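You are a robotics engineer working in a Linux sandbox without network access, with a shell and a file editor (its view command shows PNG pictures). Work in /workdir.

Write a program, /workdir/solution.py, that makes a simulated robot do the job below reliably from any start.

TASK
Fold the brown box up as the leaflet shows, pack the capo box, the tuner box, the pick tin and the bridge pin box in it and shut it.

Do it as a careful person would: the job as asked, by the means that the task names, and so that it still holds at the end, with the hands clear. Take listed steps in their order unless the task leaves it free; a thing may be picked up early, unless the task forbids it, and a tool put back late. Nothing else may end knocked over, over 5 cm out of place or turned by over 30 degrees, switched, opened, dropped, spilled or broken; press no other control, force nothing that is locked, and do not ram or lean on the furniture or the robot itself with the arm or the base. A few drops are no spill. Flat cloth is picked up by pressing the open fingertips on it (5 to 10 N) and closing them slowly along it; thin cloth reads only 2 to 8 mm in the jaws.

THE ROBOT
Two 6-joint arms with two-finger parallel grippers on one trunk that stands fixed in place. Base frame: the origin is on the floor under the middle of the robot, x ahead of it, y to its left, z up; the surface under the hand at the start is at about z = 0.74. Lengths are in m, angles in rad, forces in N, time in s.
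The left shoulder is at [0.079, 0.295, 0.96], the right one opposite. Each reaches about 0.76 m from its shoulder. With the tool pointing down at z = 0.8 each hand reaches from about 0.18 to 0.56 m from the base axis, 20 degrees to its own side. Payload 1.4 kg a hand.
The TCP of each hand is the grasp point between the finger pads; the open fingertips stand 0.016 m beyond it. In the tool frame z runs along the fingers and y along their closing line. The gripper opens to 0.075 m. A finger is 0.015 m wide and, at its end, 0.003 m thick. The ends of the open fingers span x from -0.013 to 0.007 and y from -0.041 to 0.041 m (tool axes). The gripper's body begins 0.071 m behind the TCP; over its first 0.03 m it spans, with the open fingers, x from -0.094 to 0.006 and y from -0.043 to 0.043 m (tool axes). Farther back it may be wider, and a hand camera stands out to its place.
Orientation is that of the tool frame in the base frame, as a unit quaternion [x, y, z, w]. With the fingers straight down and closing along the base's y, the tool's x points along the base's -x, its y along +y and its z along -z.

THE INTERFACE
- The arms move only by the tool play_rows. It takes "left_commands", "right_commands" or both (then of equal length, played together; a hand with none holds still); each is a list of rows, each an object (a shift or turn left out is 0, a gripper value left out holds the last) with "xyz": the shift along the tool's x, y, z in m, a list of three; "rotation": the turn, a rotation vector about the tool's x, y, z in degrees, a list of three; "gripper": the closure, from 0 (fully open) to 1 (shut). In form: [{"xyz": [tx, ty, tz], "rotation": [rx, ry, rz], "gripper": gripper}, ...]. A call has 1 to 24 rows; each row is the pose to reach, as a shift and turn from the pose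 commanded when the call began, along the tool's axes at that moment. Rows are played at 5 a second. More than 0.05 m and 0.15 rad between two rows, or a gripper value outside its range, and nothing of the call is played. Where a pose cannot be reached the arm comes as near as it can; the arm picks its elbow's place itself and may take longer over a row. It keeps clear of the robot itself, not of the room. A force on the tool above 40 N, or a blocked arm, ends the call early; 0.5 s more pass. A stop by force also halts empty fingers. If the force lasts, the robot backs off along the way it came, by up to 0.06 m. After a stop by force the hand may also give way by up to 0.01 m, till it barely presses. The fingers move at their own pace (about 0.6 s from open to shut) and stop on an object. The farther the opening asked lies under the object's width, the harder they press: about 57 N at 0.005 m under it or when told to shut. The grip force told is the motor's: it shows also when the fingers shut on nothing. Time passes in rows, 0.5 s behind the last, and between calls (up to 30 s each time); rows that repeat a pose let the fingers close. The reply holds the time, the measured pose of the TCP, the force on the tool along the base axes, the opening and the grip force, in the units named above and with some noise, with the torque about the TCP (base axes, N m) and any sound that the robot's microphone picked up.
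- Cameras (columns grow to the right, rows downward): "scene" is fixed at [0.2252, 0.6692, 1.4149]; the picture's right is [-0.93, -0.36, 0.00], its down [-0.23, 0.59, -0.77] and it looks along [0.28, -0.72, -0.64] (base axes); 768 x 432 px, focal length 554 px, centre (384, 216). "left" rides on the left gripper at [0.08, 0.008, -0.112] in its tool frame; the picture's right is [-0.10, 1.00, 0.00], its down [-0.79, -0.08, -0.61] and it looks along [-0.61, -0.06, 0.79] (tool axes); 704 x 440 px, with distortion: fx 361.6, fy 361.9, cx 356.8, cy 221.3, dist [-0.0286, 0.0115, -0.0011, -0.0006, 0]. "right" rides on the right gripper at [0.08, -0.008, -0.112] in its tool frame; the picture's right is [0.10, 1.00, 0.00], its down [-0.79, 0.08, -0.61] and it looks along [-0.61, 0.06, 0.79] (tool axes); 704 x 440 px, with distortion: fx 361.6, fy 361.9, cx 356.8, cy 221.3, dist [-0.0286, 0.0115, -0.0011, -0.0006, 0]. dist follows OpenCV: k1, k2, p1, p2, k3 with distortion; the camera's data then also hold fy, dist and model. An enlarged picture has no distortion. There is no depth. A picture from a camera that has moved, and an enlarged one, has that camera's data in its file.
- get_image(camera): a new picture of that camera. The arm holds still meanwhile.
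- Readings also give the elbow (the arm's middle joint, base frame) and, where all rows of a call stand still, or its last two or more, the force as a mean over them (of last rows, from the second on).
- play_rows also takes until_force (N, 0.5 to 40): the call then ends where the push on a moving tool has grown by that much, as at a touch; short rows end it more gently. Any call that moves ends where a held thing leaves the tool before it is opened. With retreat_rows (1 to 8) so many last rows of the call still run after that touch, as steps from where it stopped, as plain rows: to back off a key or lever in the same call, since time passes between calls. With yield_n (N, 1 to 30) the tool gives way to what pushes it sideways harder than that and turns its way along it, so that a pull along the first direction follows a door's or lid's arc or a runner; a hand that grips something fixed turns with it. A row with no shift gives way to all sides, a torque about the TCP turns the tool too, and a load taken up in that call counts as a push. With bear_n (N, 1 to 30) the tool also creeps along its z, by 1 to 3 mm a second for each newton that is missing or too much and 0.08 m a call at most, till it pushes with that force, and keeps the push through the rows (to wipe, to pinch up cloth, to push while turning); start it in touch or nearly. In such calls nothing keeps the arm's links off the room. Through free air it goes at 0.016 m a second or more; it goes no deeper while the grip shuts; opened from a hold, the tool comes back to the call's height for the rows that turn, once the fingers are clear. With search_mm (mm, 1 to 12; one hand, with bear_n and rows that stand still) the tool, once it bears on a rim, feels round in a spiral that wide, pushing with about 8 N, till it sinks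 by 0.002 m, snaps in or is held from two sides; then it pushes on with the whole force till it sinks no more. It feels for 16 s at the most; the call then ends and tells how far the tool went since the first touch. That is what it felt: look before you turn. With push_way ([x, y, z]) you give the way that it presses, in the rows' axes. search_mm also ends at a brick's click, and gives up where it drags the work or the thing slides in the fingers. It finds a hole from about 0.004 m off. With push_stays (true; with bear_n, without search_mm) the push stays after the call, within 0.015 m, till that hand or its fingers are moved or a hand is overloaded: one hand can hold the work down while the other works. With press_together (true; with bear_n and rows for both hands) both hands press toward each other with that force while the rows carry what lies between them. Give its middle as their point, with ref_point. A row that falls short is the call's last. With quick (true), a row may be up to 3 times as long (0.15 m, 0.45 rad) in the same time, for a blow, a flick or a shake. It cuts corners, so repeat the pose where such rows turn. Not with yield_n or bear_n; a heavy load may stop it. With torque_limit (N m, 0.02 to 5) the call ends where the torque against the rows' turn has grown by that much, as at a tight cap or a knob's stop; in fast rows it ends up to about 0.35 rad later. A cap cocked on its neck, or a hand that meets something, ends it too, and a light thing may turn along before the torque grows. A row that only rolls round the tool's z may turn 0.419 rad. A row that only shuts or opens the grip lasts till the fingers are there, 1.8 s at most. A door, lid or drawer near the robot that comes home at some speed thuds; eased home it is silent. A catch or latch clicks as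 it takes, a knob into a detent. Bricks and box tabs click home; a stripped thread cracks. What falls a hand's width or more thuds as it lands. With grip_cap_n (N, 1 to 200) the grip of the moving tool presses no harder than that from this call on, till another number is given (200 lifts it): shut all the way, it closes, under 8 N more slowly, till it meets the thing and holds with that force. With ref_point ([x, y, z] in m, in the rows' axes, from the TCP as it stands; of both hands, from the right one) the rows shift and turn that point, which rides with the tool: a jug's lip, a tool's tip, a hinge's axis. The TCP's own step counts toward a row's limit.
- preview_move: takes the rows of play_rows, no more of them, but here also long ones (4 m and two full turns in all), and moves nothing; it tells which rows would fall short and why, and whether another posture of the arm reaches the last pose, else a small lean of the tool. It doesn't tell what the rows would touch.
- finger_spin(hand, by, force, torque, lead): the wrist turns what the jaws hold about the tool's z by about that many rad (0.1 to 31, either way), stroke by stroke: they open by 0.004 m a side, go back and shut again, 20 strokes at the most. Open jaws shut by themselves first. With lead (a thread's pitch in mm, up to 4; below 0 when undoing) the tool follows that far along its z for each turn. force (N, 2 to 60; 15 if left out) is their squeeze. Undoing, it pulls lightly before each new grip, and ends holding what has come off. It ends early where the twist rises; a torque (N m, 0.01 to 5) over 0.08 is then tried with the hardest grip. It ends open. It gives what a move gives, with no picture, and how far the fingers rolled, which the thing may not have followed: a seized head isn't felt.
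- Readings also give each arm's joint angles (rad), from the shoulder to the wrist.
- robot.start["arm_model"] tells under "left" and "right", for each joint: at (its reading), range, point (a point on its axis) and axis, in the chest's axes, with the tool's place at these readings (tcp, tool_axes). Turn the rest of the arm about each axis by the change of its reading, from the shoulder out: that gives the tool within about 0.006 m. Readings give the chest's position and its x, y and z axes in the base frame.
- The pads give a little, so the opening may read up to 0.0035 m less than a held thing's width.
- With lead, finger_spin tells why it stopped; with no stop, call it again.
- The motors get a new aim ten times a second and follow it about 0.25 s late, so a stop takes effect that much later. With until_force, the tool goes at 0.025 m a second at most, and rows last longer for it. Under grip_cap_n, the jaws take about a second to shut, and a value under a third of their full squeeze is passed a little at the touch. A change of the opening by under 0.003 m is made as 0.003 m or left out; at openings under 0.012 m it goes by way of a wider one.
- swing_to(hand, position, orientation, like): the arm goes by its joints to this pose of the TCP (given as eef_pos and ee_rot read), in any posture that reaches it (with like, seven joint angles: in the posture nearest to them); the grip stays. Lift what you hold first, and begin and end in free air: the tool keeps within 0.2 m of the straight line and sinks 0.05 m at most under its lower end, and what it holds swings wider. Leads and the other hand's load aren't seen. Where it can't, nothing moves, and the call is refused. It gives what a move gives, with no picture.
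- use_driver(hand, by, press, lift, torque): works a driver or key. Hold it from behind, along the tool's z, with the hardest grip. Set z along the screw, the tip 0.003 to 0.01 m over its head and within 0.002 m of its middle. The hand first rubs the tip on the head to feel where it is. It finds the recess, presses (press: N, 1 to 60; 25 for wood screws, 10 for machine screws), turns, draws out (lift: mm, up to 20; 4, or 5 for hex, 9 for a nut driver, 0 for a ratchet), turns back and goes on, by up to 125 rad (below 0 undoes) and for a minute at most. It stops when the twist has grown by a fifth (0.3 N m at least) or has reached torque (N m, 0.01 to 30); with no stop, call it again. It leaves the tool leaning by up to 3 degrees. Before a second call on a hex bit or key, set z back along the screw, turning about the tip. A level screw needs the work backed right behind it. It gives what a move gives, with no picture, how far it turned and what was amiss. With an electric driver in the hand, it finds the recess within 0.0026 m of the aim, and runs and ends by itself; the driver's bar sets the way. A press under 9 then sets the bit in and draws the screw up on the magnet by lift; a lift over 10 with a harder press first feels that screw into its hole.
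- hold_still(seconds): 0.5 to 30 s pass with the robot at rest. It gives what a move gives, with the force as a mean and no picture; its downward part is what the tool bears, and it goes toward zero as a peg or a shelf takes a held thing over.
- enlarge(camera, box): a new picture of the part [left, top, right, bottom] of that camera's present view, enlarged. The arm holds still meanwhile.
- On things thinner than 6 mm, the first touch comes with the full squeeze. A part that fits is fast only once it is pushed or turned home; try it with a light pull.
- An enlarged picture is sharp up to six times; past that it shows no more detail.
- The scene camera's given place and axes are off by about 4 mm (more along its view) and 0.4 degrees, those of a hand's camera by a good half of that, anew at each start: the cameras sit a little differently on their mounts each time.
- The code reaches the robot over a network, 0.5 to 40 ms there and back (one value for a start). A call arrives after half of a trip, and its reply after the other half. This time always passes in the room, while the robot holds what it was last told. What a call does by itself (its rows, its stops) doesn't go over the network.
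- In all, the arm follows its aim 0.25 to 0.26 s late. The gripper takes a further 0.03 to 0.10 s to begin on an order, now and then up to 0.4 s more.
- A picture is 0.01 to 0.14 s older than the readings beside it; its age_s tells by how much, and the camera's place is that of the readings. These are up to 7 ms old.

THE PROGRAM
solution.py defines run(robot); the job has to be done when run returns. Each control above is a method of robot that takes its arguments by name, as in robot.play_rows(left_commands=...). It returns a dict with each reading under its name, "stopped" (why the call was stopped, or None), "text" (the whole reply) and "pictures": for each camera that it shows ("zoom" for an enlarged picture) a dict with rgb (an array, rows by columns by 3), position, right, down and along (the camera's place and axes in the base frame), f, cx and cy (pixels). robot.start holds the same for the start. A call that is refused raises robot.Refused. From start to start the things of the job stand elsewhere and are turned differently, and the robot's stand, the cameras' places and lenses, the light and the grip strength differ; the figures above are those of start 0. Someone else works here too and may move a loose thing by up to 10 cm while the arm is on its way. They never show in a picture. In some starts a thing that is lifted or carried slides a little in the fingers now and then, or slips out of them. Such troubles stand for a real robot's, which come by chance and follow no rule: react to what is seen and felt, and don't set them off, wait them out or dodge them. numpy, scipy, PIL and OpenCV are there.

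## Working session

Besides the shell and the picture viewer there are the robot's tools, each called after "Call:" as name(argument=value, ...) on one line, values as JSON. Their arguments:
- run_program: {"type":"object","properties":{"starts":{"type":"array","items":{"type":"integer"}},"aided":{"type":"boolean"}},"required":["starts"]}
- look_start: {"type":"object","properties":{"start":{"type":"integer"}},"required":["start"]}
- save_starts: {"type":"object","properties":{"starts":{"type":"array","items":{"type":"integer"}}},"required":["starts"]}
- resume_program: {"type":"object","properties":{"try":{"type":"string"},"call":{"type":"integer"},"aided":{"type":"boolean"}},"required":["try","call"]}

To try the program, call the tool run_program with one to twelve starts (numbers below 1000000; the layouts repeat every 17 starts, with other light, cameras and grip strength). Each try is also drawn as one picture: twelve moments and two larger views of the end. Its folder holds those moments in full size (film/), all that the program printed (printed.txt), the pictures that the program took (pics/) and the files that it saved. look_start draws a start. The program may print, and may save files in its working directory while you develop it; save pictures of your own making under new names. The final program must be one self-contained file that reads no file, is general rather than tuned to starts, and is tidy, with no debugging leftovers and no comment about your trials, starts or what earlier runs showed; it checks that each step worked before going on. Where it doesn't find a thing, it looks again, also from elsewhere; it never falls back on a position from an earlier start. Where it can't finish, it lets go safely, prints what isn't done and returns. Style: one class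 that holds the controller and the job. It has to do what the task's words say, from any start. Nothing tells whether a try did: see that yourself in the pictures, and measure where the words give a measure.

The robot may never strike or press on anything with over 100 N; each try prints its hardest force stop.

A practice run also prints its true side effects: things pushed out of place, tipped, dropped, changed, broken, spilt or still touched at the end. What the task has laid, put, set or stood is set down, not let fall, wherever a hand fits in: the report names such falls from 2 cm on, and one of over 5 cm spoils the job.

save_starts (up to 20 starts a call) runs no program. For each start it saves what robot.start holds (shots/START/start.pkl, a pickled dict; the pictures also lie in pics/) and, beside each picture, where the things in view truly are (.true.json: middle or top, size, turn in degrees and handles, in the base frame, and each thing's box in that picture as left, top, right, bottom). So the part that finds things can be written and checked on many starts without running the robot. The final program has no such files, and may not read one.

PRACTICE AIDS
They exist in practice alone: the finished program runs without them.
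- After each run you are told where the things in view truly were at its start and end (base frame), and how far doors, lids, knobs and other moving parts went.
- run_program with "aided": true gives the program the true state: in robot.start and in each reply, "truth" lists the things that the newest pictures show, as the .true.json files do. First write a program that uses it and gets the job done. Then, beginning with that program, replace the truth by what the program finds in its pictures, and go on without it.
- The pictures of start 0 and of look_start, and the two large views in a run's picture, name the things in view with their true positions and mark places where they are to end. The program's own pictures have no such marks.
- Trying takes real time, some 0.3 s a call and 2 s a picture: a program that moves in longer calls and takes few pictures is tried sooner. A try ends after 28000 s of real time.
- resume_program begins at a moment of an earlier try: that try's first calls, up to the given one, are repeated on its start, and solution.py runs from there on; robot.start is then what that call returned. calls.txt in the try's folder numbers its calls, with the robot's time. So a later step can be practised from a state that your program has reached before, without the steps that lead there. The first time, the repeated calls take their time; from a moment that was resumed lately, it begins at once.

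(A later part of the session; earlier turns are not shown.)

```bash
cd /workdir && sed -n 330,640p fin/3class.py
```

```text
    def fold(self, name, s=0):
        return self.folds[name, s]

    def lid_folds(self, **others):
        return {"back": self.fold("back"), "lid": self.fold("lid"), **others}

    # -------------------------------------------------------------------------------------- folding
    def under_body(self):
        """How far (mm) the flat blank's front end reaches in under the robot's body."""
        return 1000 * (BODY - carry(self.box, [(-0.165, v, 0) for v in (-0.08, 0.08)])[:, 0].min())

    def slide_blank(self, mm):
        """Drags the flat blank away from the robot, under a fingertip of each hand; it follows them about half the way."""
        spot = moved(on_floor(4, 60), u=350 - 1000 * self.box[0, 3])
        self.travel(1, *[to(moved(spot, z=60), gap=0)] * 2)
        self.move(1, *[[moved(spot, z=10), to(spot, (0, 0, -4))]] * 2, rest=1)
        self.box = moved(self.box, u=2 * mm)
        self.move(1, *[[to(spot, (3, 0, -4))]] * 2, step=10, rest=2)
        self.move(1, *[[to(moved(spot, z=6), SLACK), moved(spot, z=50)]] * 2)
        self.box = moved(self.box, u=-mm)

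    def tip_blank(self, s):
        """Pins the far side wall down and tips the blank up by its near edge: that creases the far side and lifts the near one."""
        def pin(z):
            return at((-20, 102, z), lean(33, 0, 90), CORNER)

        def tipping(tilt):
            squeeze, lift = np.interp(tilt, (0, 15), (4.5, 9)), np.interp(tilt, (0, 20), (0, 1.8))
            return to(on_blank_edge(tilt), rot("x", tilt) @ (0, -squeeze, lift))
        if self.fold("side", -s) > 55:
            self.take_side(-s, to(on_blank_edge(0, 8, 70), gap=OPEN), 0)
            self.move(-s, [side_grip(0, 9)], swing=0.04)
            return
        self.travel(s, to(on_blank_edge(0, 8, 70), gap=OPEN), to(pin(70), gap=OPEN))
        if self.fold("side", -s) > 10:
            self.move(-s, [pin(15), pin(3), to(push=(0, 0, -22))], step=10)
            return
        self.move(s, [on_blank_edge(0, 7, 15)], [pin(15)], rest=1)
        self.settle(1, -1)
        self.move(s, [on_blank_edge(0, 4), to(push=(0, 0, -4))], [pin(3), to(push=(0, 0, -22))], step=6)
        self.move(s, [to(on_blank_edge(0), (0, -4.5, -4))], step=2, rest=1)
        self.move(s, [tipping(tilt) for tilt in (0.5, 2, 5, *range(9, 46, 4), 39, 33, 27, 21)])
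        self.move(s, [to(on_blank_edge(19), SLACK), on_blank_edge(19, 25)])
        self.expect(-s, side=18)

    def fold_side(self, s):
        """Folds a side wall well past upright, so that it springs back to upright; works where along it the arms reach best."""
        middle = self.box
        self.box = middle @ pose((np.clip(0.39 - middle[0, 3], -0.04, 0.045), 0, 0))
        try:
            self.turn_side(s)
        finally:
            self.box = middle

    def turn_side(self, s):
        def under(v, z):
            return at((0, v, z), lean(52, 12), TIP + (0, 0.013, 0))
        hold, start = [on_floor(4), to(push=(0, 0, -20))], max(34, self.fold("side", s))
        if self.fold("side", s) < (20 if self.again() else 9):
            self.tip_blank(s)
            self.move(s, [to(under(150, 50), gap=24), under(140, 12), under(116, 10)], swing=0.14)
            self.move(-s, [to(None, SLACK, max(40, self.gap[-s])), to(), moved(self.here(-s), z=50), to(on_floor(56), gap=0), *hold])
        else:
            self.travel(s, to(under(150, 80), gap=24), to(on_floor(80), gap=0))
            low = 4.5 + min(15, max(0, self.fold("side", s) - 15) / 4)
            self.move(s, [under(137, 16), under(137, low + 2)], [on_floor(13), *hold], step=20)
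            self.move(s, [under(137, low)])
            self.settle(s)
            self.move(s, [under(128, low + 0.5), under(120, low + 3)], step=5)
        angles = (*np.arange(start, 95, 8), 98, 109, 120, 131, 142, 150, 157)
        self.move(s, [on_side(angle, np.interp(angle, (90, 130, 142, 157), (5, 7, 11, 23))) for angle in angles], rest=2)
        for force in (27, 30):
            if carry(self.tool(s), TIP)[2] > TABLE + 0.0145:
                self.move(s, [on_side(157, force)], rest=2)
        self.move(s, [on_side(angle, max(0, angle - 90) / 10) for angle in (130, 115, 100, 88)] + [moved(on_side(85, 0)[0], v=15, z=30)])
        self.move(s, [moved(self.here(s), z=30)], [to(push=SLACK), on_floor(75, 40)], step=25)
        self.expect(s, side=88, **{ear: -30 for ear in ("fear", "bear") if self.fold(ear, s) < 30})

    def fold_ears(self, s):
        """Turns both ears of a side wall in, well past square, and stands the wall up again."""
        ears = [name for name in ("fear", "bear") if self.fold(name, s) < 68]
        starts = {name: min(self.fold(name, s), 40) - 18 for name in ears}
        self.travel(s, on_ear(ears[0], starts[ears[0]], 0, 10, 55) if ears else beside_wall(70, 0, 10, 55), to(on_floor(80), gap=0))
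        self.move(-s, [on_floor(13), on_floor(4), to(push=(0, 0, -12))], step=25)
        for name, start in starts.items():
            self.move(s, [on_ear(name, start, 0, 10, 45), on_ear(name, start, 0, 8)], step=30, swing=0.14)
            self.move(s, [on_ear(name, angle, np.interp(angle, (-30, 20, 60, 160), (0.5, 1.5, 1.2, 1.3)))
                          for angle in np.linspace(start + 20, 160, 10)], swing=0.14, rest=1)
            self.move(s, [on_ear(name, angle) for angle in (120, 95, 70)] + [on_ear(name, 65, up=45)], step=30, swing=0.14)
            self.expect(s, **{name: 85})
        self.move(s, [beside_wall(70, 0, 10, 40), beside_wall(70, 0, 8), beside_wall(92, 3)], step=25, swing=0.14, rest=1)
        self.move(s, [beside_wall(80, 0, 5), beside_wall(80, 0, 5, 55)], [to(), to(push=SLACK), on_floor(75, 40)], step=25)
        self.expect(s, side=87)

    def take_side(self, s, other=None, u=40):
        """Takes the box by a side wall, while the other hand goes to a way point."""
        self.travel(s, to(drawn_back(side_grip(u), 65), gap=30 if self.clicks else 40), other)
        self.move(s, [side_grip(u)], step=25)
        self.grip(s, "side wall", 2.8)

    def arch(self, s):
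        """Lifts the box by a side wall, so that the other hand gets at the flat front end; creases the back wall against the table."""
        def arched(pitch, back=0):
            """The floor with its front raised and the back wall folded, drawn nearer, while the tuck's end rests on the table."""
            hinge, nearer = np.array([69, 0, HALF]) / 1000, 2 * pitch + (1000 * self.box[0, 3] - ahead) * min(1, pitch / 32)
            return moved(pose(hinge, rot("y", pitch)) @ pose(-hinge), u=-nearer, z=207 * np.sin(np.radians(pitch - back)))
        for ahead in (382, 392, 402, 412):
            waiting = moved(drawn_back(arched(32) @ inner_grip(), 10), v=75)
            if self.reaches(-s, [waiting, *(arched(*angles) @ inner_grip() for angles in ((32, 0), (41, 32), (48, 48)))]):
                break
        self.take_side(s, to(waiting, gap=68))
        self.box[0, 3], self.lifted = max(self.box[0, 3], ROLLING), {s: side_grip()}
        self.move(s, [arched(pitch) @ side_grip(tilt=sag) for pitch, sag in ((10, 7), (20, 10), (32, 11))], step=20, rest=1)
        self.holds(s, "side wall", 2.8)
        self.move(-s, [drawn_back(arched(32) @ inner_grip(), mm) for mm in (10, 0)], step=30, swing=0.14)
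        self.grip(-s, "inner wall", 2.8)
        arch = [arched(34, 14), arched(41, 32), arched(48, 48)]
        self.move(-s, [to(t @ inner_grip(), (1, 0, 1.5)) for t in arch], [to(t @ side_grip(), (-1, 0, -4)) for t in arch], step=12, rest=1)
        lower = [(arched(pitch, pitch), top, inner) for pitch, top, inner in ((38, 11, 13), (25, 12, 35), (12, 13, 57), (0, 13, 72))]
        self.move(-s, [to(t @ inner_grip(0, top, inner), (0, 0, -2, 0, 0.3)) for t, top, inner in lower],
                  [to(t @ side_grip(), SLACK) for t, _, _ in lower], step=12)
        self.lifted = {}

    def crease_ends(self, s):
        """This hand holds a side wall; the other takes the inner wall by its faces, and creases it and the front wall."""
        front, top, inner = (self.fold(name) for name in ("front", "top", "inner"))
        if front + top + inner < 35:
            self.arch(s)
            self.expect(back=13)
        else:
            standing = inner_grip(front, top, max(inner, 65 - front - top))
            self.take_side(s, to(drawn_back(standing, 50), gap=44))
            self.move(-s, [standing], step=20)
            self.grip(-s, "inner wall", 2.8)
        self.move(-s, [to(inner_grip(0, 12, inner), (0, 0, -8, 0, 0.2)) for inner in (80, 92, 108)], [to(push=(0, 0, -12))], rest=1)
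        self.move(-s, [to(inner_grip(0, 6, 72), (0, 0, -2, 0, 0.05))]
                  + [to(inner_grip(front, 3, 61 - front / 7), 4.5 * inward("front", {"front": front})) for front in (5, 15, 30, 45, 58, 70)], rest=1)
        end = inner_grip(33, 2, 58)
        self.move(-s, [to(end, SLACK), to(gap=40), to(), drawn_back(end, 50)])
        self.move(s, [to(push=SLACK), to(gap=40), to(), drawn_back(side_grip(), 65)], [moved(self.here(-s), v=30, z=30)], step=20)
        self.expect(front=25, inner=59)

    def roll_front(self, s):
        """Raises the front wall and rolls the inner wall down over the ears; a wall that is curled already is taken from above."""
        start, curled = max(27, self.fold("front") + 5), self.fold("top") + self.fold("inner") > 88
        below = (jaws((-50, 60), 27, 70) if curled else raising(start, 0, 8))[0]
        self.take_side(-s, to(moved(below, u=max(0, 1000 * (ROLLING - self.box[0, 3])) - 10, z=80), gap=0))
        self.box[0, 3] = max(self.box[0, 3], ROLLING)
        self.move(-s, [side_grip()])
        self.grip(s)
        if curled:
            self.move(s, [to(gap=70), moved(below, u=-5, z=25), below], [to(push=(0, -1, -12))], step=20)
            self.move(s, [jaws((-10, 65), 27, 70, (2, 0, 0))], step=10, rest=1)
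            self.move(s, [jaws((-37, 57), 27, 38, (2, 0, 0))], step=10, rest=3)
        else:
            self.move(s, [moved(below, u=-10, z=12), below], step=20)
            steps = [(front, 1 + front / 17) for front in np.linspace(start + 2, 88, 5)]
            self.move(s, [raising(front, force) for front, force in steps], [to(push=(-force / 2, -1, -12)) for _, force in steps], rest=1)
            self.move(s, [raising(75, 1), raising(50), raising(40), rolling(45, 1, 57, 25, 12, clear=12)], [to(push=(0, -1, -12))], step=20)
        for step in ((52, 1, 60, 25, 12, (1, 0, 0)), (70, 2, 72, 25, 12, (2, 0, -1)), (86, 4, 88, 22, 6, (1.5, 0, -3)),
                     (89, 8, 108, 20, 1, (1, 0, -4)), (90, 12, 125, 18, 0, (2, 0, -4)), (90, 25, 135, 12, -1, (3, 0, -4, 0, 0.05)),
                     (90, 60, 118, 4, -2, (3, 0, -3, 0, 0.08))):
            if step[0] > 88 or not curled:
                self.move(s, [rolling(*step)], rest=1)
        self.grip(s, "front wall", 10)
        self.move(-s, [to(push=SLACK), to(gap=40), to(), drawn_back(side_grip(), 65)], [to(push=(0, 0, -5))], step=20)
        self.press_tabs(s)

    def latch(self, s):
        """Takes the rolled front wall between the jaws again, to press its tabs home."""
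        self.travel(s, jaws((-25, 80), 0, 65), on_top(90, v=90))
        self.move(s, [jaws((-25, 18), 0, 65), jaws((-52, 16), -3, 24)], rest=1)
        self.press_tabs(s)

    def press_tabs(self, s):
        """The other hand presses on the wall's top, while this one squeezes the inner wall's foot over the slots."""
        self.box = self.box @ pose((np.clip(carry(self.local(s, self.tool(s)), TIP)[0] + 0.0657, -0.006, 0.006), 0, 0))
        self.move(-s, [on_top(80), on_top(60)], [jaws((-59.5, 15), -3, 12.5)], step=25, swing=0.14)
        self.settle(-s)
        self.move(-s, [on_top(52, 4), on_top(49, 26)], rest=1)
        for force in (10, 20, 35, 60):
            self.grip(s, force=force)
            self.move(-s, [to()], rest=2)
            if not self.clicks:
                self.move(s, [to(gap=15.5)], rest=3)
            if self.clicks:
                break
        self.move(s, [jaws((-45, 18), 0, 30), jaws((-25, 22), 0, 60)], [on_top(49, 8)], rest=1)
        self.move(s, [moved(jaws((-25, 80), 0, 60)[0], v=30)], [on_top(50), on_top(90, v=80)], step=20)
        self.expect(**dict(front=89, top=82, inner=97) if self.clicks else dict(front=54, top=40, inner=75))

    def take_front(self, s, other=None):
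        """Holds the box down by its front wall, while the other hand goes to a way point."""
        self.travel(s, to(moved(front_grip(), z=60), gap=40), other)
        self.move(s, [front_grip()], step=20)
        self.grip(s, "front wall", 9.6, force=12)
        self.move(s, [to(push=(0, 0, -8))])

    def leave_front(self, s, others=()):
        self.move(s, [to(push=SLACK), to(gap=40), to(), to(), moved(front_grip(), z=60)], others, step=20)

    def station(self):
        """A free place nearby that suits the steps to come, with the front crease still on the table; and how much better it is."""
        now, (low, high) = place_of(self.box), np.array(STATIONS[self.clicks > 0])
        points = np.vstack([carry(frame, points + 0.008 * ways)[::3] for frame, (points, ways) in zip(panel_frames(np.eye(4), self.folds), RIMS)])
        points = points[(points[:, 2] < 0.022) & (points[:, 0] > -0.075)]

        def merit(place):
            overhang = self.table_edge + (0.08 if self.clicks else 0.13) - place[0]
            return -((np.maximum(low - place, 0) * (2000, 300, 3) + np.maximum(place - high, 0) * (700, 300, 3)).sum()
                     + abs(place - now) @ (30, 30, 0.2) + 5000 * max(0, overhang)
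                     + 3 * cluttered(self.views, carry(lying(*place), points)).sum())
        best = searched(merit, now, (0.015, 0.015, 4), [[]] * 3)
        return lying(*best), merit(best) - merit(now)

    def shift(self, s):
        """Carries the box by a side wall, just off the table, to its station."""
        goal = self.station()[0]
        self.take_side(s, u=0)
        self.move(s, [moved(side_grip(0), z=8)])
        self.box = goal
        self.move(s, [moved(side_grip(0), z=8), side_grip(0)], step=12, swing=0.06, rest=1)
        self.move(s, [to(gap=30), to(), drawn_back(side_grip(0), 65)], step=20)

    def raise_lid(self, s):
        """Raises the back wall by the lid's wing, then creases the lid."""
        def clamp(back, lid, push, off=0):
            return to(lid_grip("lid", {"back": back, "lid": lid}, (188, 66), off=off), push)
        back, lid = self.fold("back"), max(0, self.fold("lid"))
        outside = moved(under_lid(back, lid)[0], v=40)
        self.take_front(-s, to(moved(outside, z=60), gap=32))
        self.move(s, [outside], step=25)
        self.move(s, [under_lid(back, lid)], step=12, rest=1)
        self.move(s, [under_lid(angle, lid, 1.5) for angle in np.linspace(back + 7, 88 - lid, 6)], swing=0.14, rest=1)
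        self.move(s, [clamp(86 - lid, lid, None, 13), clamp(88 - lid, lid, (-1.5, 0, 0))])
        self.grip(s, "lid", 2.8)
        self.move(s, [clamp(89, 6, (-2.5, 0, 0))], rest=1)
        self.move(s, [clamp(*folds, (-1, 0, -1, 0, -0.1)) for folds in ((80, 25), (65, 50), (52, 72), (45, 94))], rest=1)
        self.move(s, [clamp(44, 48, SLACK), to(gap=40), to(), moved(clamp(44, 48, SLACK)[0], v=80)])
        self.leave_front(-s)
        self.expect(back=43, lid=47)

    def fold_wing(self, s):
        """The other hand clamps the lid; this one turns the wing in by its faces, then sweeps and pinches it flat."""
        def wing(angle, v=104, off=0):
            return lid_grip("wing", {**upright, "wing": angle}, (188, v), 42 if off else 60, off)

        def fork(v, depth, gap, force=0):
            return to(wing(0, v, depth - gap / 2), (0, -force, 0), gap)
        spots, side, most = (((188, 140), (188, 66)), 42, 118) if self.fold("wing", -s) < 30 else (((252, 88), (221, 57)), 38, 113)
        start, upright = self.fold("wing", s), self.lid_folds(lid=max(self.fold("lid"), 90 - self.fold("back")))
        clamp = lid_grip("lid", upright, spots[1], side)
        ready, near = (pose(lid_grip("lid", self.lid_folds(), spot, side)[:3, 3], clamp[:3, :3]) for spot in spots)
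        self.travel(s, to(wing(min(start, 50), 145), gap=40), to(ready, gap=30))
        self.move(-s, [near], step=20)
        self.settle(-s)
        self.grip(-s, "lid", 2.8)
        self.move(-s, [clamp])
        if start < 45:
            self.move(s, [wing(start)], step=25)
            self.grip(s, "wing", 2.8)
            self.move(s, [wing(angle) for angle in np.linspace(start, most, 6)[1:]], swing=0.14, rest=1)
            self.move(s, [wing(95), wing(68), to(gap=24), wing(68, 138)], step=20, swing=0.14)
        self.move(s, [wing(35, 145), fork(128, 20, 32), to(), fork(108, 20, 32)], step=20, swing=0.14)
        self.settle(s)
        for *where, force in ((87, 20, 32, 4), (74, 20, 29, 8), (60, 20, 23, 9), (52, 18, 20, 6), (52, 13.1, 14.5, 1)):
            self.move(s, [fork(*where, force)], [to(push=(0, -force, 0))], step=12, rest=1)
        self.move(s, [to(wing(0, 56, 21), SLACK, 60), to(), wing(0, 125, 21)], [to(push=SLACK)], rest=1)
        self.move(-s, [near, to(gap=30), to(), ready])
        self.expect(s, wing=92)

    def fold_tuck(self, s):
        """Turns the tuck in by its faces, with the lid leaned back and under a light pull."""
        def tuck(back, lid, angle):
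            return lid_grip("tuck", {"back": back, "lid": lid, "tuck": angle}, (256, 48), 62)
        back, lid, start = self.fold("back"), self.fold("lid"), self.fold("tuck")
        self.take_front(-s, to(drawn_back(tuck(back, lid, start), 45), gap=40))
        self.move(s, [tuck(back, lid, start)], step=25)
        self.grip(s, "tuck", 2.8)
        steps = ((0, 0, 20, 0), (1, 10, 50, 1.5), (2, 18, 80, 2.5), (2, 24, 112, 3))
        steps = [(tuck(back - b, lid - l, angle), pull) for b, l, angle, pull in steps if angle > start]
        self.move(s, [to(t, (0.3 * pull, 0, pull, 0, -0.2)) for t, pull in steps], [to(push=(-pull, 0, -8)) for _, pull in steps], swing=0.14, rest=1)
        end = tuck(back, lid - 2, 60)
        self.move(s, [to(tuck(back - 1, lid - 12, 85), (0, 0, 1.5)), to(end, SLACK), to(gap=24), drawn_back(end, 45)],
                  [to(push=(-1, 0, -8)), to(push=(0, 0, -8))], step=20, swing=0.14)
        self.leave_front(-s, [moved(self.here(s), v=30)])
        self.expect(tuck=50)

    def square_front(self, s):
        """Presses the rolled front wall's top down square, now that no hand needs to hold it any more."""
        self.travel(s, on_top(90, v=8))
        self.move(s, [on_top(60, v=8)], step=25)
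        self.settle(s)
        self.move(s, [on_top(52, 4, 8), on_top(49, 26, 8), to(push=(9, -4, -30))], rest=2)
        self.move(s, [on_top(50, v=8), on_top(90, v=8)])

    def shut(self, s):
        """This hand brings back wall and lid over; the other stops the box, guides the tuck in and presses the lid down."""
        back, lid = self.fold("back"), self.fold("lid")
        stop, first = against("front", {"front": 90}, (-104, -28), lean(22, 35, 90)), behind_lid(back, lid, 24, 8)
        self.travel(s, to(moved(first, u=-5, v=100, z=10), gap=24), to(moved(stop, u=-20, z=60), gap=0))
        self.move(s, [first], [moved(stop, u=-8), stop], step=20)
        self.settle(-s)
        back = min(back, 43)  # the wings clear the ears only if the back wall rises before the lid comes over
        self.move(s, [to(behind_lid(back + rise, lid, gap), gap=gap) for rise, lid, gap in ((5, 45, 42), (12, 50, 57), (20, 55, OPEN))], rest=1)
        for back, lid, force, down in [(angle, 48, 2, 1) for angle in (45, 60, 75) if angle > back + 23] + [(90, 44, 5, 1), (90, 66, 5, 2.5)]:
            self.move(s, [to(straddling(back, lid), (-force, 0, -down))], [to(push=(force, 0, 0))], rest=1)
        self.move(s, [to(push=(-1.5, 0, -2.5))], [to(push=SLACK), moved(stop, u=-27, z=15), shoehorn(-104, 66)], swing=0.14)
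        self.settle(-s)
        self.guide_tuck(s)
        self.move(-s, [on_lid(74, 8), on_lid(82), to(on_lid(89), (0, 0, -1))], [to(), to(push=SLACK), moved(self.here(s), z=20)], rest=2)
```

```bash
cd /workdir && sed -n 640,940p fin/3class.py
```

```text
        self.move(-s, [on_lid(74, 8), on_lid(82), to(on_lid(89), (0, 0, -1))], [to(), to(push=SLACK), moved(self.here(s), z=20)], rest=2)
        if self.miss(-s)[2] > 1:
            self.move(-s, [to(push=(0, 0, -4))], rest=2)
        self.move(-s, [to(push=SLACK), on_lid(90, 50)], [moved(self.here(s), v=30, z=50)])
        self.expect(back=89, lid=91, tuck=88)

    def press_lid(self, s):
        """Presses a lid home that still stands ajar."""
        self.travel(s, on_lid(76, 30))
        self.move(s, [on_lid(78), to(on_lid(90), (0, 0, -8))], rest=2)
        self.move(s, [to(push=SLACK), on_lid(90, 50)])
        self.expect(back=89, lid=91)

    def guide_tuck(self, s):
        """This hand lowers the lid while the other keeps the tuck turned in; each pushes harder by what it falls short."""
        steps = [(-86, 67, 1.5, 66, 3), (-72, 66, 3, 66, 4), (-62, 64, 4, 66, 5), (-55, 62, 4, 69, 6), (-55, 57, 4, 75, 7)] + [(-56, 53, 4, 81, 7)] * 5
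        extra = np.zeros((2, 3))
        for u, z, force, lid, down in steps:
            guiding, lowering = extra + ((force, 0, 0), (-force, 0, -down))
            self.move(-s, [to(shoehorn(u, z), guiding)], [to(straddling(90, lid), lowering)], swing=0.14, rest=1)
            extra = np.clip(extra - np.array([self.miss(-s), self.miss(s)]) * (0.2, 0, 0.2), -8, 8)
            if lid - self.miss(s)[2] > 79:
                break
        self.move(-s, [to(moved(self.here(-s), u=-12, z=5), SLACK), moved(self.here(-s), u=-35, z=15), moved(self.here(-s), u=-35, z=50)],
                  [to(push=(-1.5, 0, -4.5))], step=20)

    # -------------------------------------------------------------------------------------- packing
    def survey(self, s, x, y, side):
        """A picture of the table round a spot, from the hand's own side."""
        bearing, reach = np.degrees(np.arctan2(s * y - 0.3, x - 0.06)), np.hypot(x - 0.06, s * y - 0.3)
        axes = rot("z", bearing) @ lean(side, np.interp(reach, (0.25, 0.4, 0.65), (-10, 8, 35)), 90)
        self.travel(s, to(self.local(s, lying(0, 0, 0) @ mirrored(s, viewing((1000 * x, 1000 * s * y, 0), axes, 380))), gap=OPEN), self.lookout(-s, 36))
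        return self.view(s)

    def find(self, name):
        """Searches for a thing, first where it was last seen; gives the hand that is over it."""
        def hints():
            if name in self.things:
                yield self.things[name][0][:2, 3]
            for view in (*self.views, None):
                misfit, place, _ = find_thing(view or self.view(0), name)
                if misfit < 6:
                    yield place[:2, 3]
            yield from ((x, s * y) for x, y in ((0.4, 0.2), (0.4, 0.33), (0.58, 0.22), (0.25, 0.08)) for s in HAND)
        for spot in hints():
            for side in (-12, 6):
                s = 1 if carry(inv(self.box), (*spot, TABLE))[1] > 0 else -1
                view = self.survey(s, *spot, side)
                misfit, place, size = find_thing(view, name, self.again())
                if misfit < (3.5 if self.again() and side > 0 else 1.8) and np.linalg.norm(place[:2, 3] - spot) < 0.06:
                    self.things[name] = place, size
                    self.views.append(view)
                    return s
                if misfit > 12:
                    break
                spot = place[:2, 3]
        raise RuntimeError(f"the {name} is not to be found")

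    def slots(self, s, name):
        """The freest places in the box for a thing, and what speaks against each."""
        size, own, slots = self.things[name][1], THINGS[name][3], []
        for row, side, flip in [(row, side, flip) for row in ROWS for side in (s, -s) for flip in (90, -90)]:
            slot = self.box @ pose(np.array([row, side * (68 - size[0] / 2), 2 * HALF]) / 1000, rot("z", flip))
            shared = self.shared_ground(name, slot, size)
            slots.append((shared, moved(slot, z=18 * (shared > 300)), 0.15 * (row != own) + 0.1 * (side != s)))
        return [(slot, cost) for shared, slot, cost in slots if shared < 150 + min(slot[0] for slot in slots)]

    def shared_ground(self, name, place, size):
        """How much (mm2) of a thing's ground at this place other things cover too."""
        return sum(cv2.intersectConvexConvex(*(hull(block(*thing)[:, :2] * 1000) for thing in ((place, size), other)))[0]
                   for key, other in self.things.items() if key != name)

    def in_the_way(self, s, t, gap):
        """How deep (mm) an arm with its tool at this pose would reach into the edges of the box's panels."""
        points = np.vstack([carry(frame, edge[::2]) for frame, (edge, _) in zip(panel_frames(self.box, self.folds), RIMS)])[:, None]
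        ends, radii = shell(s, joints_for(s, t)[0], gap)
        start, way = ends[:, 0], ends[:, 1] - ends[:, 0]
        share = np.clip(((points - start) * way).sum(2) / (way * way).sum(1), 0, 1)
        return max(0, 1000 * (radii - np.linalg.norm(points - start - share[..., None] * way, axis=2)).max() - 2)

    def crowding(self, s, name, t, gap):
        """What speaks against a hand at this pose by a thing: the box, and whatever else stands round the thing."""
        (place, size), points = self.things[name], carry(t, hand_points(gap))
        points = points[(points[:, 2] < TABLE + 0.075) & (abs(carry(inv(place), points)[:, :2]) > np.add(size[:2], 8) / 2000).any(1)]
        return 0.003 * cluttered(self.views, points).sum() + 0.025 * self.in_the_way(s, t, gap + 15)

    def plan(self, s, name):
        """The best way to take a thing and set it in, if there is one: the tool's pose on the thing, the width held, the thing's place to be."""
        (place, size), plans, slots = self.things[name], [], self.slots(s, name)
        tilts = range(0, 21 if place[2, 2] > 0.9 else 41, 5)
        for quarter, tilt in [(quarter, tilt) for quarter in range(4) for tilt in tilts if size[1 - quarter % 2] < 64]:
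            width = size[1 - quarter % 2]
            hold = at((0, 0, size[2] / 2 + tilt / 18), rot("z", 90 * quarter) @ lean(0, tilt), (0.0005, 0, 0.009))
            take = place @ hold
            reach = ease(s, take, moved(take, z=40), drawn_back(take, 70))
            if reach > 0:
                cost = self.crowding(s, name, take, width + 14) + 0.08 * (quarter % 2) + tilt / 1000
                for slot, against_it in slots:
                    margin = min(reach, ease(s, slot @ hold, moved(slot @ hold, z=60)))
                    if margin > 0 and (quarter % 2 == 0 or self.local(s, slot)[0, 3] < 0):  # a crosswise hand has no room next to the lid
                        plans.append((margin - cost - against_it - 0.004 * self.in_the_way(s, slot @ hold, width + 5), hold, width, slot))
        for merit, hold, width, slot in sorted(plans, key=lambda plan: -plan[0]):
            take, put = self.local(s, place @ hold), self.local(s, slot @ hold)
            if merit > -0.12 * self.tries.count(self.tries[-1]) and self.reaches(s, [drawn_back(take, 70), take, *self.route(s, take, put), put]):
                return hold, width, slot

    def route(self, s, take, put):
        """Poses that lift a thing, carry it low round the box's corner, turn it beside the box and bring it over its place."""
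        spin = (joints_for(s, self.placed(s, put))[0] - joints_for(s, self.placed(s, take))[0]) @ (-1, 0, 0, 0, 0, 1)
        angle = rotvec(put[:3, :3] @ take[:3, :3].T)[2]
        angle += 2 * np.pi * np.round((spin - angle) / (2 * np.pi))
        if take[1, 3] < 0.1 and abs(angle) < 2:
            return [moved(take, z=58), moved(put, z=58)]
        lift = moved(take, z=58 if take[1, 3] < 0.1 else 30)
        corner, beside = moved(lift, v=max(0, 165 - 1000 * take[1, 3]))[:3, 3], np.array([-0.015, 0.175, put[2, 3] + 0.03])
        low = [pose(corner + min(1, share) * (beside - corner), turn((0, 0, max(0, share - 0.5) * angle)) @ take[:3, :3]) for share in np.linspace(0, 1.5, 7)]
        return [lift, *low, moved(low[-1], z=28), moved(put, z=58)]

    def draw_near(self, s, name):
        """Slides a thing toward the room beside the box: with the fingertips behind it where they fit, else pressing on its top."""
        (place, size), options = self.things[name], []
        corners = 1000 * block(self.local(s, place), size)
        middle = corners.mean(0) * (1, 1, 0)
        if abs(middle[0]) < 70 and middle[1] < 87:
            raise RuntimeError(f"the {name} cannot be taken as it lies in the box")
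        way = (np.array([0, 185, 0]) - middle) * (middle[1] > 130, 1, 0)
        far, way = np.clip(np.linalg.norm(way), 30, 80), way / np.linalg.norm(way)
        for behind, z, force in ((20 - ((corners - middle) @ way).min(), 7, 0), (8, size[2], 5)):
            start, end = middle - behind * way + (0, 0, z), middle + (far - max(behind - 20, 8)) * way + (0, 0, z)
            shoulder = 1000 * self.local(s, pose((0.06, 0.3 * s, 0)))[:2, 3] - start[:2]
            u, v = shoulder / np.linalg.norm(shoulder) * np.interp(np.linalg.norm(shoulder), (400, 680), (5, 48))
            front = -u - np.interp(carry(self.placed(s, pose(start / 1000)), (0, 0, 0))[0], (BODY, BODY + 0.09), (28, 0))
            for spin in range(-90, 121, 30):
                path = [at(spot, lean(v, front, spin)) for spot in (start + (0, 0, 60), start, (start + end) / 2, end, end + (0, 0, 60))]
                poses = [self.placed(s, t) for t in path]
                if carry(poses[1], hand_points(0)[-30:])[:, 2].min() > TABLE + 0.03:
                    options.append((max(self.crowding(s, name, t, 0) for t in poses) + 0.03 * force - ease(s, *poses) - spin / 2000, force, path))
        for _, force, path in sorted(options, key=lambda option: option[0]):
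            if self.reaches(s, path):
                self.travel(s, to(path[0], gap=0))
                self.move(s, [moved(path[1], z=18)])
                self.settle(s)
                self.move(s, [to(path[1], (0, 0, -force)), to(), path[3], to(), to(moved(path[3], *-4 * way), SLACK), path[4]], step=10)
                self.things[name] = pose(self.box[:3, :3] @ (far * way * (1, s, 0) / 1000)) @ place, size
                return
        raise RuntimeError(f"the {name} is out of reach")

    def pack(self, name):
        """Takes a thing, carries it low to the box, sets it down on the floor and looks that it lies there."""
        s = self.find(name)
        if self.packed(name):
            return
        plan = self.plan(s, name)
        if not plan:
            return self.draw_near(s, name)
        (hold, width, slot), before = plan, self.things[name][0]
        self.travel(s, drawn_back(self.local(s, before @ hold), 70))
        misfit, place, size = find_thing(self.view(s), name, before[2, 2] < 0.9)
        clear = misfit < (2.5 if before[2, 2] > 0.9 else 3.5)
        if clear:
            self.things[name] = place @ pose(r=rot("z", 180 * (place[:3, 0] @ before[:3, 0] < 0))), size
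        place, size = self.things[name]
        if not clear and self.tries.count(self.tries[-1]) % 2 or max(abs(place_of(inv(before) @ place)) / (0.018, 0.018, 15)) > 1:
            raise RuntimeError(f"the {name} is not where it was")
        take, put = self.local(s, place @ hold), self.local(s, slot @ hold)
        self.move(s, [to(drawn_back(take, 28), gap=width + 14)], step=20)
        self.settle(s)
        self.move(s, [take], step=10, rest=1)
        self.grip(s, name, width, force=25)
        self.lifted = {s: take}
        lift, *route = self.route(s, take, put)
        self.move(s, [lift])
        self.holds(s, name, width)
        self.move(s, route, step=22, swing=0.12)
        self.settle(s)
        self.lifted = {s: put}
        self.holds(s, name, width)
        way = np.cross(self.tool(s)[:3, 1], (0, 0, 1))
        off = slid(self.view(s), name, self.tool(s) @ inv(hold), size, way)
        put = self.lifted[s] = self.local(s, moved(slot, *-off * way) @ hold)
        self.move(s, [moved(put, z=58)])
        self.move(s, [moved(put, z=10), to(put, (0, 0, -1.5))], step=10, rest=1)
        self.lifted = {}
        self.move(s, [to(push=SLACK), to(gap=width + 6), to(), to(), drawn_back(put, 25), moved(drawn_back(put, 25), z=70)], step=12)
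        self.things[name] = slot, size
        self.inspect(s)

    def inspect(self, s):
        """Looks into the box; what is neither seen there nor covered is not packed."""
        self.travel(s, to(at((0, 30, 135), lean(0, 8, 90)), gap=OPEN))
        view = self.view(s)
        for name in [name for name in self.things if self.packed(name)]:
            misfit, place, size = find_thing(view, name, True)
            if misfit < 8:
                self.things[name] = place, size
            elif self.shared_ground(name, *self.things[name]) < 300:
                del self.things[name]

    def packed(self, name):
        """Whether a thing lies in the box, clear of tuck, wings and lid; what juts out at the back, the back wall will push in."""
        if name not in self.things:
            return False
        corners = 1000 * carry(inv(self.box), block(*self.things[name]))
        return bool(np.all((corners > (-55, -80, -9)) & (corners < (64 + 8 * self.tries.count(f"packing the {name}"), 80, 42))))

    # -------------------------------------------------------------------------------------- the job
    def tray_steps(self):
        """Steps in their order: name, whether it is seen to be done, the creases that it works, and the way to do it."""
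        fold, s = self.fold, self.nearer_hand()
        flat = max(fold("side", 1), fold("side", -1)) < 9
        first = s if flat else max(HAND, key=lambda hand: fold("side", hand))
        rolled, ears = self.clicks > 0 or fold("front") > 75 and fold("top") + fold("inner") > 115, "side fear bear"
        yield "drawing the blank out", not flat or self.under_body() < 0, "", self.slide_blank, self.under_body() + 10
        for hand in (first, -first):
            name = f"the {HAND[hand]} side"  # a wall that went far enough has bent its ears back
            firm = abs(fold("fear", hand)) + abs(fold("bear", hand)) > 36 or self.tries.count(name) > 1
            yield name, rolled or firm and fold("side", hand) > 68, ears, self.fold_side, hand
        yield "placing the box", rolled or self.placed_well("placing the box"), "side", self.shift, s
        for hand in (-first, first):
            yield f"the {HAND[hand]} ears", rolled or min(fold("fear", hand), fold("bear", hand), fold("side", hand) - 12) > 68, ears, self.fold_ears, hand
        yield "creasing the ends", rolled or (fold("top") + fold("inner") > 45 and fold("front") > 13), "side back front top inner", self.crease_ends, s
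        yield "the front wall", rolled, "front top inner", self.roll_front, -s
        yield "the tabs", self.clicks > 0, "front top inner", self.latch, -s

    def lid_steps(self):
        fold, s = self.fold, self.nearer_hand()
        yield "placing the tray", self.placed_well("placing the tray"), "", self.shift, s
        yield "the lid", fold("back") > 30 and fold("lid") > 28, "back lid", self.raise_lid, -s
        for hand in HAND:
            name = f"the {HAND[hand]} wing"
            yield name, fold("wing", hand) > 84 or self.runs.count(name) > 2, "back lid wing", self.fold_wing, hand
        yield "the tuck", fold("tuck") > 32 or self.runs.count("the tuck") > 1, "back lid tuck", self.fold_tuck, -s
        yield "squaring the front wall", "squaring the front wall" in self.tries[-1:], "", self.square_front, s

    def packing_steps(self):
        yield "placing the open box", self.things or self.placed_well("placing the open box"), "", self.shift, self.nearer_hand()
        for name in sorted(THINGS, key=lambda thing: self.tries.count(f"packing the {thing}") // 3):
            yield f"packing the {name}", self.packed(name), "back lid", self.pack, name

    def shutting_steps(self):
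        back, lid, s = self.fold("back"), self.fold("lid"), self.nearer_hand()
        down, failures, anew = back > 80 and back + lid > 166, self.tries.count("shutting the lid"), self.tries.count("the tuck anew")
        yield "placing the full box", down or self.placed_well("placing the full box", 30), "", self.shift, s
        yield "the tuck anew", down or anew >= (failures if self.fold("tuck") < 30 else failures // 3), "back lid", self.fold_tuck, -s
        yield "the front wall anew", down or self.tries.count("the front wall anew") >= anew, "", self.square_front, s
        yield "shutting the lid", down, "back lid wing tuck", self.shut, -s
        yield "pressing the lid home", back + lid > 175, "back lid", self.press_lid, s

    def nearer_hand(self):
        return 1 if self.box[1, 3] > 0 else -1

    def placed_well(self, name, gain=12):
        """Whether another place would be little better; the more so if the box has just been placed."""
        return self.station()[1] < (120 if name in self.tries[-1:] else 40 if name in self.tries else gain)

    def again(self):
        """Whether the present step has been tried before."""
        return self.tries[-1] in self.tries[:-1]

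    def attempt(self, name, step, *arguments):
        """Runs a step; on trouble both hands let go."""
        try:
            step(*arguments)
            self.runs.append(name)
            return True
        except RuntimeError as trouble:
            print(f"Trouble with {name}: {trouble}")
            self.let_go()
            return False

    def insist(self, name, step):
        if not any(self.attempt(name, step) for _ in range(3)):
            raise RuntimeError(f"{name} failed again and again")

    def work(self):
        """Goes through the stages; within each it always does the first step that is not seen to be done."""
        self.insist("looking at the box", self.look)
        while self.stages:
            todo = [step for step in getattr(self, self.stages[0])() if not step[1]]
            if not todo:
                self.stages.pop(0)
                continue
            name, _, creases, step, argument = todo[0]
            if self.tries.count(name) > 7:
                raise RuntimeError(f"{name} failed again and again")
            self.tries.append(name)
            self.worked = creases.split()
            self.attempt(name, step, argument)
            self.insist("looking at the box", self.look)

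    def run(self):
        try:
            self.insist("the calibration", self.calibrate)
            self.work()
            print("The box is folded, packed and shut.")
        except RuntimeError as trouble:
            print(f"Gave up: {trouble}. Not done:", ", ".join(step[0] for stage in self.stages for step in getattr(self, stage)() if not step[1]))


def run(robot):
    BoxPacker(robot).run()
```

```bash
cd /workdir && for d in runs/141_start*; do echo $d; grep -A5 -B1 "slid pick tin" $d/log.txt | grep -E "plan|slid|inspect pick" | cut -c1-120; done; grep -h slid runs/141_*/log.txt | awk '{print $NF}' | sort -n | tr '\n' ' '; cat fin/9dev.py
```

```text
runs/141_start68
   plan width 40 tool z [ 0.34  0.   -0.94] slot [ 23.  41. -90.] z 3
   slid pick tin -14
   inspect pick tin [21. 27. 89.] True true [20. 28. 11. 90.  0.]
runs/141_start69
   plan width 40 tool z [ 0.34  0.   -0.94] slot [ 23.  41. -90.] z 3
   slid pick tin -4
   inspect pick tin [22. 36. 89.] True true [22. 38. 11. 90.  0.]
runs/141_start70
   plan width 40 tool z [ 0.09  0.   -1.  ] slot [ 23.  40. -90.] z 3
   slid pick tin -32
   inspect pick tin [22.  8. 92.] True true [20. 12. 21. 90. 24.]
runs/141_start71
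   plan width 40 tool z [ 0.34  0.   -0.94] slot [ 23.  40. -90.] z 3
   slid pick tin -4
   inspect pick tin [22. 37. 90.] True true [23. 39. 11. 90.  0.]
runs/141_start73
   plan width 40 tool z [ 0.  0. -1.] slot [23. 41. 90.] z 3
   slid pick tin -26
   inspect pick tin [25. 13. 91.] True true [21. 18. 20. 90. 21.]
runs/141_start74
   plan width 40 tool z [ 0.17  0.   -0.98] slot [ 23.  41. -90.] z 3
   slid pick tin 2
   inspect pick tin [21. 39. 89.] True true [20. 43. 11. 89.  0.]
runs/141_start75
   plan width 40 tool z [-0.34  0.   -0.94] slot [23. 41. 90.] z 3
   slid pick tin 2
   inspect pick tin [19. 36. 89.] True true [19. 39. 11. 89.  0.]
runs/141_start89
   plan width 40 tool z [ 0.  0. -1.] slot [23. 41. 90.] z 3
   slid pick tin -26
   inspect pick tin [19. 11. 88.] True true [20. 20. 11. 91.  0.]
-32 -26 -26 -14 -4 -4 -4 -4 -2 -2 -2 -2 -2 0 0 0 0 0 0 0 0 0 0 0 0 0 2 2 2 2 2 4 4 

# ================================================================================ development wrapper
import glob, pickle, time as _time, traceback
QUIET, STATE = False, None
exec(open("/workdir/fin/opts.py").read())
NAMES = {"left side": ("side", 1), "right side": ("side", -1), "left front ear": ("fear", 1), "right front ear": ("fear", -1),
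         "left back ear": ("bear", 1), "right back ear": ("bear", -1), "front wall": ("front", 0), "wall top": ("top", 0),
         "inner wall": ("inner", 0), "back wall": ("back", 0), "lid": ("lid", 0), "left lid wing": ("wing", 1), "right lid wing": ("wing", -1),
         "lid flap": ("tuck", 0)}


LOG, _print = open("log.txt", "w"), print


def print(*a, **k):
    _print(*a, **k, file=LOG, flush=True)
    if not QUIET or str(a[0]).startswith(("Trouble", "Gave", "The box", "end", "TRIES", "stop", "no state")): _print(*a, **k)


def short(c):
    return {1: "L", -1: "R", 0: ""}[c[1]] + c[0]


_slid = slid


def slid(view, name, place, size, way):
    off = _slid(view, name, place, size, way)
    print("   slid", name, off)
    return off


class Dev(BoxPacker):
    calls, trace, truths, troubles = 0, False, {}, ()

    def call(self, control, **arguments):
        self.calls += 1
        reply = super().call(control, **arguments)
        for line in reply["text"].split("\n"):
            if "heard" in line or "short by" in line and control != "preview_move": print("   >> call %d t=%.1f" % (self.calls, reply["time"]), line[:150])
        if reply["stopped"]: print("   >> call %d t=%.1f stopped:" % (self.calls, reply["time"]), reply["stopped"][:110])
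        return reply

    def truth(self):
        out = {}
        for t in self.last.get("truth") or []:
            n = t["name"]
            if n == "brown box": out["box"] = np.array([*t["centre"], (t["yaw"] + 90 + 90) % 180 - 90, t["tilt"]])
            elif n.startswith("brown box") and "now" in t: out[NAMES.get(n[10:], (n[10:], 0))] = t["now"]
            elif n in THINGS: out[n] = np.array([*t["centre"], t["yaw"], t["tilt"]])
            if n == "brown box lid": lid = t
        if ("lid", 0) in out and ("back", 0) not in out and "box" in out:
            b = np.arange(-5, 95, 0.5)
            u, z = 1000 * carry(inv(lying(*out["box"][[0, 1, 3]])), lid["centre"])[::2]
            out["back", 0] = b[np.argmin(abs(69 + 1.4j + 45 * np.exp(1j * np.radians(b)) + 63 * np.exp(1j * np.radians(b + lid["now"])) - u - 1j * z))]
        return out

    def state(self, label=""):
        T = self.truth()
        b = T.get("box")
        print(label, "c%d t=%.0f" % (self.calls, self.last["time"]), "" if b is None else "box %.0f %.0f z%.0f yaw %.0f tilt %.0f" % (*(1000 * b[:3]), *b[3:]),
              " ".join("%s=%.0f" % (short(c), T[c]) for c in T if isinstance(c, tuple) and abs(T[c]) > 1.5 and (not WATCH or c[0] in WATCH)))

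    def tell(self, s):
        t = self.local(s, self.tool(s))
        return "%s tip %s err %s gap %.1f" % (HAND[s][0], (carry(t, TIP) * 1000).round(0), ((carry(t, TIP) - carry(self.here(s), TIP)) * 1000).round(0), self.opening(s))

    def move(self, s, mine, others=(), **options):
        super().move(s, mine, others, **options)
        if self.trace:
            line = traceback.extract_stack()[-2]
            self.state("  %s:%d" % (line.name, line.lineno))
            print("        ", self.tell(1), "|", self.tell(-1))
            if SNAP and line.name != "travel": self.zoom()

    def zoom(self, w=300):
        c = self.scene
        d = carry(self.box, (0.02, 0, 0.03)) - c["position"]; z = d @ c["along"]
        x, y = c["cx"] + c["f"] * (d @ c["right"]) / z, c["cy"] + c["f"] * (d @ c["down"]) / z
        x, y = np.clip(x, w / 2, 768 - w / 2), np.clip(y, w * .28, 432 - w * .28)
        self.calls += 1
        self.robot.enlarge(camera="scene", box=[int(x - w / 2), int(y - w * .28), int(x + w / 2), int(y + w * .28)])

    def calibrate(self):
        t0 = _time.process_time()
        super().calibrate()
        print("calibrated t=%.0f cpu %.1f" % (self.last["time"], _time.process_time() - t0), "box", (place_of(self.box) * (1000, 1000, 1)).round(1))
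        for s in HAND:
            e = self.errors[s]
            print("  ", HAND[s], np.degrees(e[:6]).round(1), (1000 * e[6:9]).round(1), np.degrees(e[9:12]).round(2), (1000 * e[12:]).round(1))

    def look(self):
        keep = {k: v for k, v in vars(self).items() if k not in ("robot", "views", "last", "trace")}
        keep["last"] = {k: v for k, v in self.last.items() if k != "pictures"}
        pickle.dump(keep, open("state_%d_%.2f.pkl" % (self.calls, self.last["time"]), "wb"))
        resume, t0 = self.calls, _time.process_time()
        super().look()
        T = self.truth()
        text = " ".join("%s=%.0f%s" % (short(c), self.folds[c], "(%.0f)" % T[c] if c in T and abs(T[c] - self.folds[c]) > 3 else "")
                        for c in CREASES if abs(self.folds[c]) > 3 or abs(T.get(c, 0)) > 3)
        p = place_of(self.box) * (1000, 1000, 1)
        off = "" if "box" not in T else " off %.0f %.0f %.0f" % tuple(p - T["box"][[0, 1, 3]] * (1000, 1000, 1))
        text = " ".join("%s=%.0f%s" % (short(c), self.folds[c], "(%.0f)" % T[c] if c in T and abs(T[c] - self.folds[c]) > 2 else "")
                        for c in CREASES if (c[0] in self.worked and max(abs(self.folds[c]), abs(T.get(c, 0))) > 3) or abs(T.get(c, self.folds[c]) - self.folds[c]) > 10)
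        print("  look[%d] t=%.0f box %.0f %.0f %.0f%s %s" % (resume, self.last["time"], *p, off, text))

    def find(self, name):
        s = super().find(name)
        T, p = self.truth().get(name), self.things[name]
        print("   found", HAND[s], (place_of(p[0]) * (1000, 1000, 1)).round(0), p[1], "true", None if T is None else (T * (1000, 1000, 1000, 1, 1)).round(0))
        return s

    def plan(self, s, name):
        c = self.calls
        result = super().plan(s, name)
        hold, width, slot = result or (None,) * 3
        print("   previews", self.calls - c)
        if hold is not None: print("   plan", "width", width, "tool z", hold[:3, 2].round(2), "slot", (place_of(inv(self.box) @ slot) * (1000, 1000, 1)).round(0), "z %.0f" % (1000 * (slot[2, 3] - TABLE)))
        return result

    def inspect(self, s):
        super().inspect(s)
        T = self.truth()
        for name in THINGS:
            if name in self.things or name in T:
                est = (place_of(inv(self.box) @ self.things[name][0]) * (1000, 1000, 1)).round(0) if name in self.things else None
                true = None
                if name in T and "box" in T:
                    true = np.r_[1000 * carry(inv(lying(*T["box"][[0, 1, 3]])), T[name][:3]), (T[name][3] - T["box"][3]) % 180, T[name][4]].round(0)
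                if self.packed(name) or (true is not None and abs(true[1]) < 90): print("   inspect", name, est, self.packed(name), "true", true)

    def attempt(self, name, step, *arguments):
        if name.startswith("looking"): return super().attempt(name, step)
        if any(name.startswith(k) and max(1, self.tries.count(name)) >= (STOP[k] if isinstance(STOP, dict) else STOP_AT) for k in STOP): raise SystemExit("stop before " + name)
        print("== %s %s" % (name, "" if not arguments or isinstance(arguments[0], str) else "%+.0f" % arguments[0]))
        self.trace = any(name.startswith(t) for t in TRACE)
        result = super().attempt(name, step, *arguments)
        if not result: self.troubles += (name,)
        self.trace = False
        return result

    def run(self):
        if self.robot.start["time"] < 0.5:
            self.scene = {k: v for k, v in self.robot.start["pictures"]["scene"].items() if k != "rgb"}
            return super().run()
        try:
            self.work()
            print("The box is folded, packed and shut.")
        except RuntimeError as trouble:
            print("Gave up:", trouble)


def run(robot):
    np.set_printoptions(suppress=True, linewidth=200)
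    if robot.start["time"] < 0.5:
        packer = Dev(robot)
    else:
        for f in sorted(glob.glob("/workdir/runs/%s/state_%s_*.pkl" % (STATE or ("*", "[0-9]*"))), reverse=True):
            if STATE:
                keep = pickle.load(open(f, "rb")); break
            if abs(float(f.split("_")[-1][:-4]) - robot.start["time"]) > 1.5: continue
            keep = pickle.load(open(f, "rb"))
            if np.allclose(keep["last"]["left_joint angles"], robot.start["left_joint angles"], atol=0.012) and np.allclose(keep["last"]["right_joint angles"], robot.start["right_joint angles"], atol=0.012):
                print("state", f[14:]); break
        else:
            for camera in ("left", "right", "scene"): robot.get_image(camera=camera)
            robot.enlarge(camera="scene", box=[250, 0, 650, 225])
            return print("no state for", robot.start["text"][:1500])
        packer = Dev.__new__(Dev)
        vars(packer).update(keep, robot=robot, views=[])
        packer.last = {**keep["last"], **robot.start}
        vars(packer).pop("trace", None)
        vars(packer).setdefault("runs", [])
        if isinstance(packer.tries, dict): packer.tries, packer.lifted = [k for k, v in packer.tries.items() for _ in range(v)], {}
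        if "seen" not in keep:
            older = [g for g in glob.glob(f.rsplit("/", 1)[0] + "/state_*") if int(g.split("_")[-2]) < int(f.split("_")[-2])]
            packer.seen = np.array(list((pickle.load(open(max(older, key=lambda g: int(g.split("_")[-2])), "rb")) if older else keep)["folds"].values()))
        if "stages" not in keep: packer.stages, packer.worked = ["tray_steps", "lid_steps", "packing_steps", "shutting_steps"], {c[0] for c in packer.worked}
    try:
        exec(PATCH, {**globals(), "packer": packer, "robot": robot})
        packer.run()
    except SystemExit as e:
        print(e)
    packer.state("end")
    print("TRIES", {k: packer.tries.count(k) for k in packer.tries if packer.tries.count(k) > 1}, "troubles", packer.troubles)
    LOG.close()
```

```bash
cd /workdir && ls runs/141_start70/pics | grep png | sed -n 1,200p | tr '\n' ' '; echo; sed -n 340,386p runs/141_start70/calls.txt | cut -c1-100; cat tools/mont.py
```

```text
000_left.png 000_right.png 000_scene.png 005_left.png 006_right.png 010_left.png 012_left.png 015_left.png 017_left.png 020_left.png 022_left.png 024_left.png 027_left.png 031_right.png 033_right.png 036_right.png 038_right.png 041_right.png 043_right.png 046_right.png 048_right.png 060_left.png 061_right.png 088_left.png 089_right.png 109_left.png 110_right.png 119_left.png 120_right.png 135_left.png 136_right.png 150_left.png 151_right.png 170_left.png 171_right.png 208_left.png 209_right.png 218_left.png 219_right.png 235_left.png 236_right.png 267_left.png 268_right.png 296_left.png 297_right.png 309_left.png 310_right.png 322_left.png 323_right.png 331_left.png 332_right.png 334_left.png 337_left.png 354_left.png 359_left.png 361_left.png 362_right.png 363_scene.png 365_left.png 367_left.png 369_left.png 371_right.png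 373_right.png 376_right.png 394_right.png 399_right.png 401_left.png 402_right.png 403_scene.png 405_left.png 408_left.png 424_left.png 430_left.png 432_left.png 433_right.png 435_right.png 437_right.png 446_left.png 447_right.png 449_right.png 451_right.png 454_right.png 471_right.png 476_right.png 478_left.png 479_right.png 480_scene.png 482_left.png 484_right.png 486_right.png 489_right.png 498_left.png 499_right.png 501_right.png 506_right.png 523_right.png 528_right.png 530_left.png 531_right.png 563_left.png 564_right.png 
340 568.1 s play_rows
341 569.7 s play_rows
342 570.6 s play_rows
343 576.0 s play_rows
344 576.9 s play_rows
345 577.9 s play_rows
346 578.6 s play_rows
347 579.3 s play_rows
348 580.1 s play_rows
349 580.8 s play_rows
350 580.8 s get_image
351 581.6 s play_rows
352 583.6 s play_rows
353 587.0 s play_rows
354 588.1 s play_rows
355 588.1 s get_image
356 591.1 s play_rows
357 591.1 s get_image
358 591.2 s get_image
359 592.1 s get_image
360 594.9 s play_rows
361 595.0 s get_image
362 595.2 s preview_move
363 597.9 s play_rows
364 598.0 s get_image
365 599.2 s play_rows
366 600.0 s play_rows
367 600.7 s play_rows
368 601.5 s play_rows
369 602.2 s play_rows
370 602.9 s play_rows
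371 604.3 s play_rows
372 606.0 s play_rows
373 606.9 s play_rows
374 611.9 s play_rows
375 612.6 s play_rows
376 613.4 s play_rows
377 614.1 s play_rows
378 614.9 s play_rows
379 615.6 s play_rows
380 615.6 s get_image
381 616.9 s play_rows
382 618.9 s play_rows
383 622.2 s play_rows
384 623.4 s play_rows
385 623.4 s get_image
386 626.5 s play_rows
import cv2, sys, numpy as np
# mont.py out cols width files...
out, cols, w = sys.argv[1], int(sys.argv[2]), int(sys.argv[3])
ims=[]
for f in sys.argv[4:]:
    im=cv2.imread(f); im=cv2.resize(im,(w,int(w*im.shape[0]/im.shape[1])),interpolation=cv2.INTER_AREA)
    cv2.putText(im,f.split('/')[-1][:-4],(4,14),0,0.45,(0,0,255),1); ims.append(im)
h=max(i.shape[0] for i in ims)
ims=[np.pad(i,((0,h-i.shape[0]),(0,0),(0,0))) for i in ims]
while len(ims)%cols: ims.append(ims[0]*0)
cv2.imwrite(out,np.vstack([np.hstack(ims[k:k+cols]) for k in range(0,len(ims),cols)]))
```

```bash
cd /workdir && P=runs/141_start70/pics; python3 tools/mont.py tmp/m.png 2 560 $P/354_left.png $P/394_right.png $P/424_left.png $P/523_right.png; ls $P | grep 424; cat $P/424_left.json | head -c 900
```

```text
424_left.json
424_left.png
{"position": [0.4048, 0.1499, 0.9207], "right": [0.9962, -0.0757, 0.0428], "down": [-0.0833, -0.6921, 0.717], "along": [-0.0247, -0.7179, -0.6958], "f": 361.6, "cx": 356.8, "cy": 221.3, "fy": 361.9, "dist": [-0.0286, 0.0115, -0.0011, -0.0006, 0], "model": "radial", "age_s": 0.037}
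```

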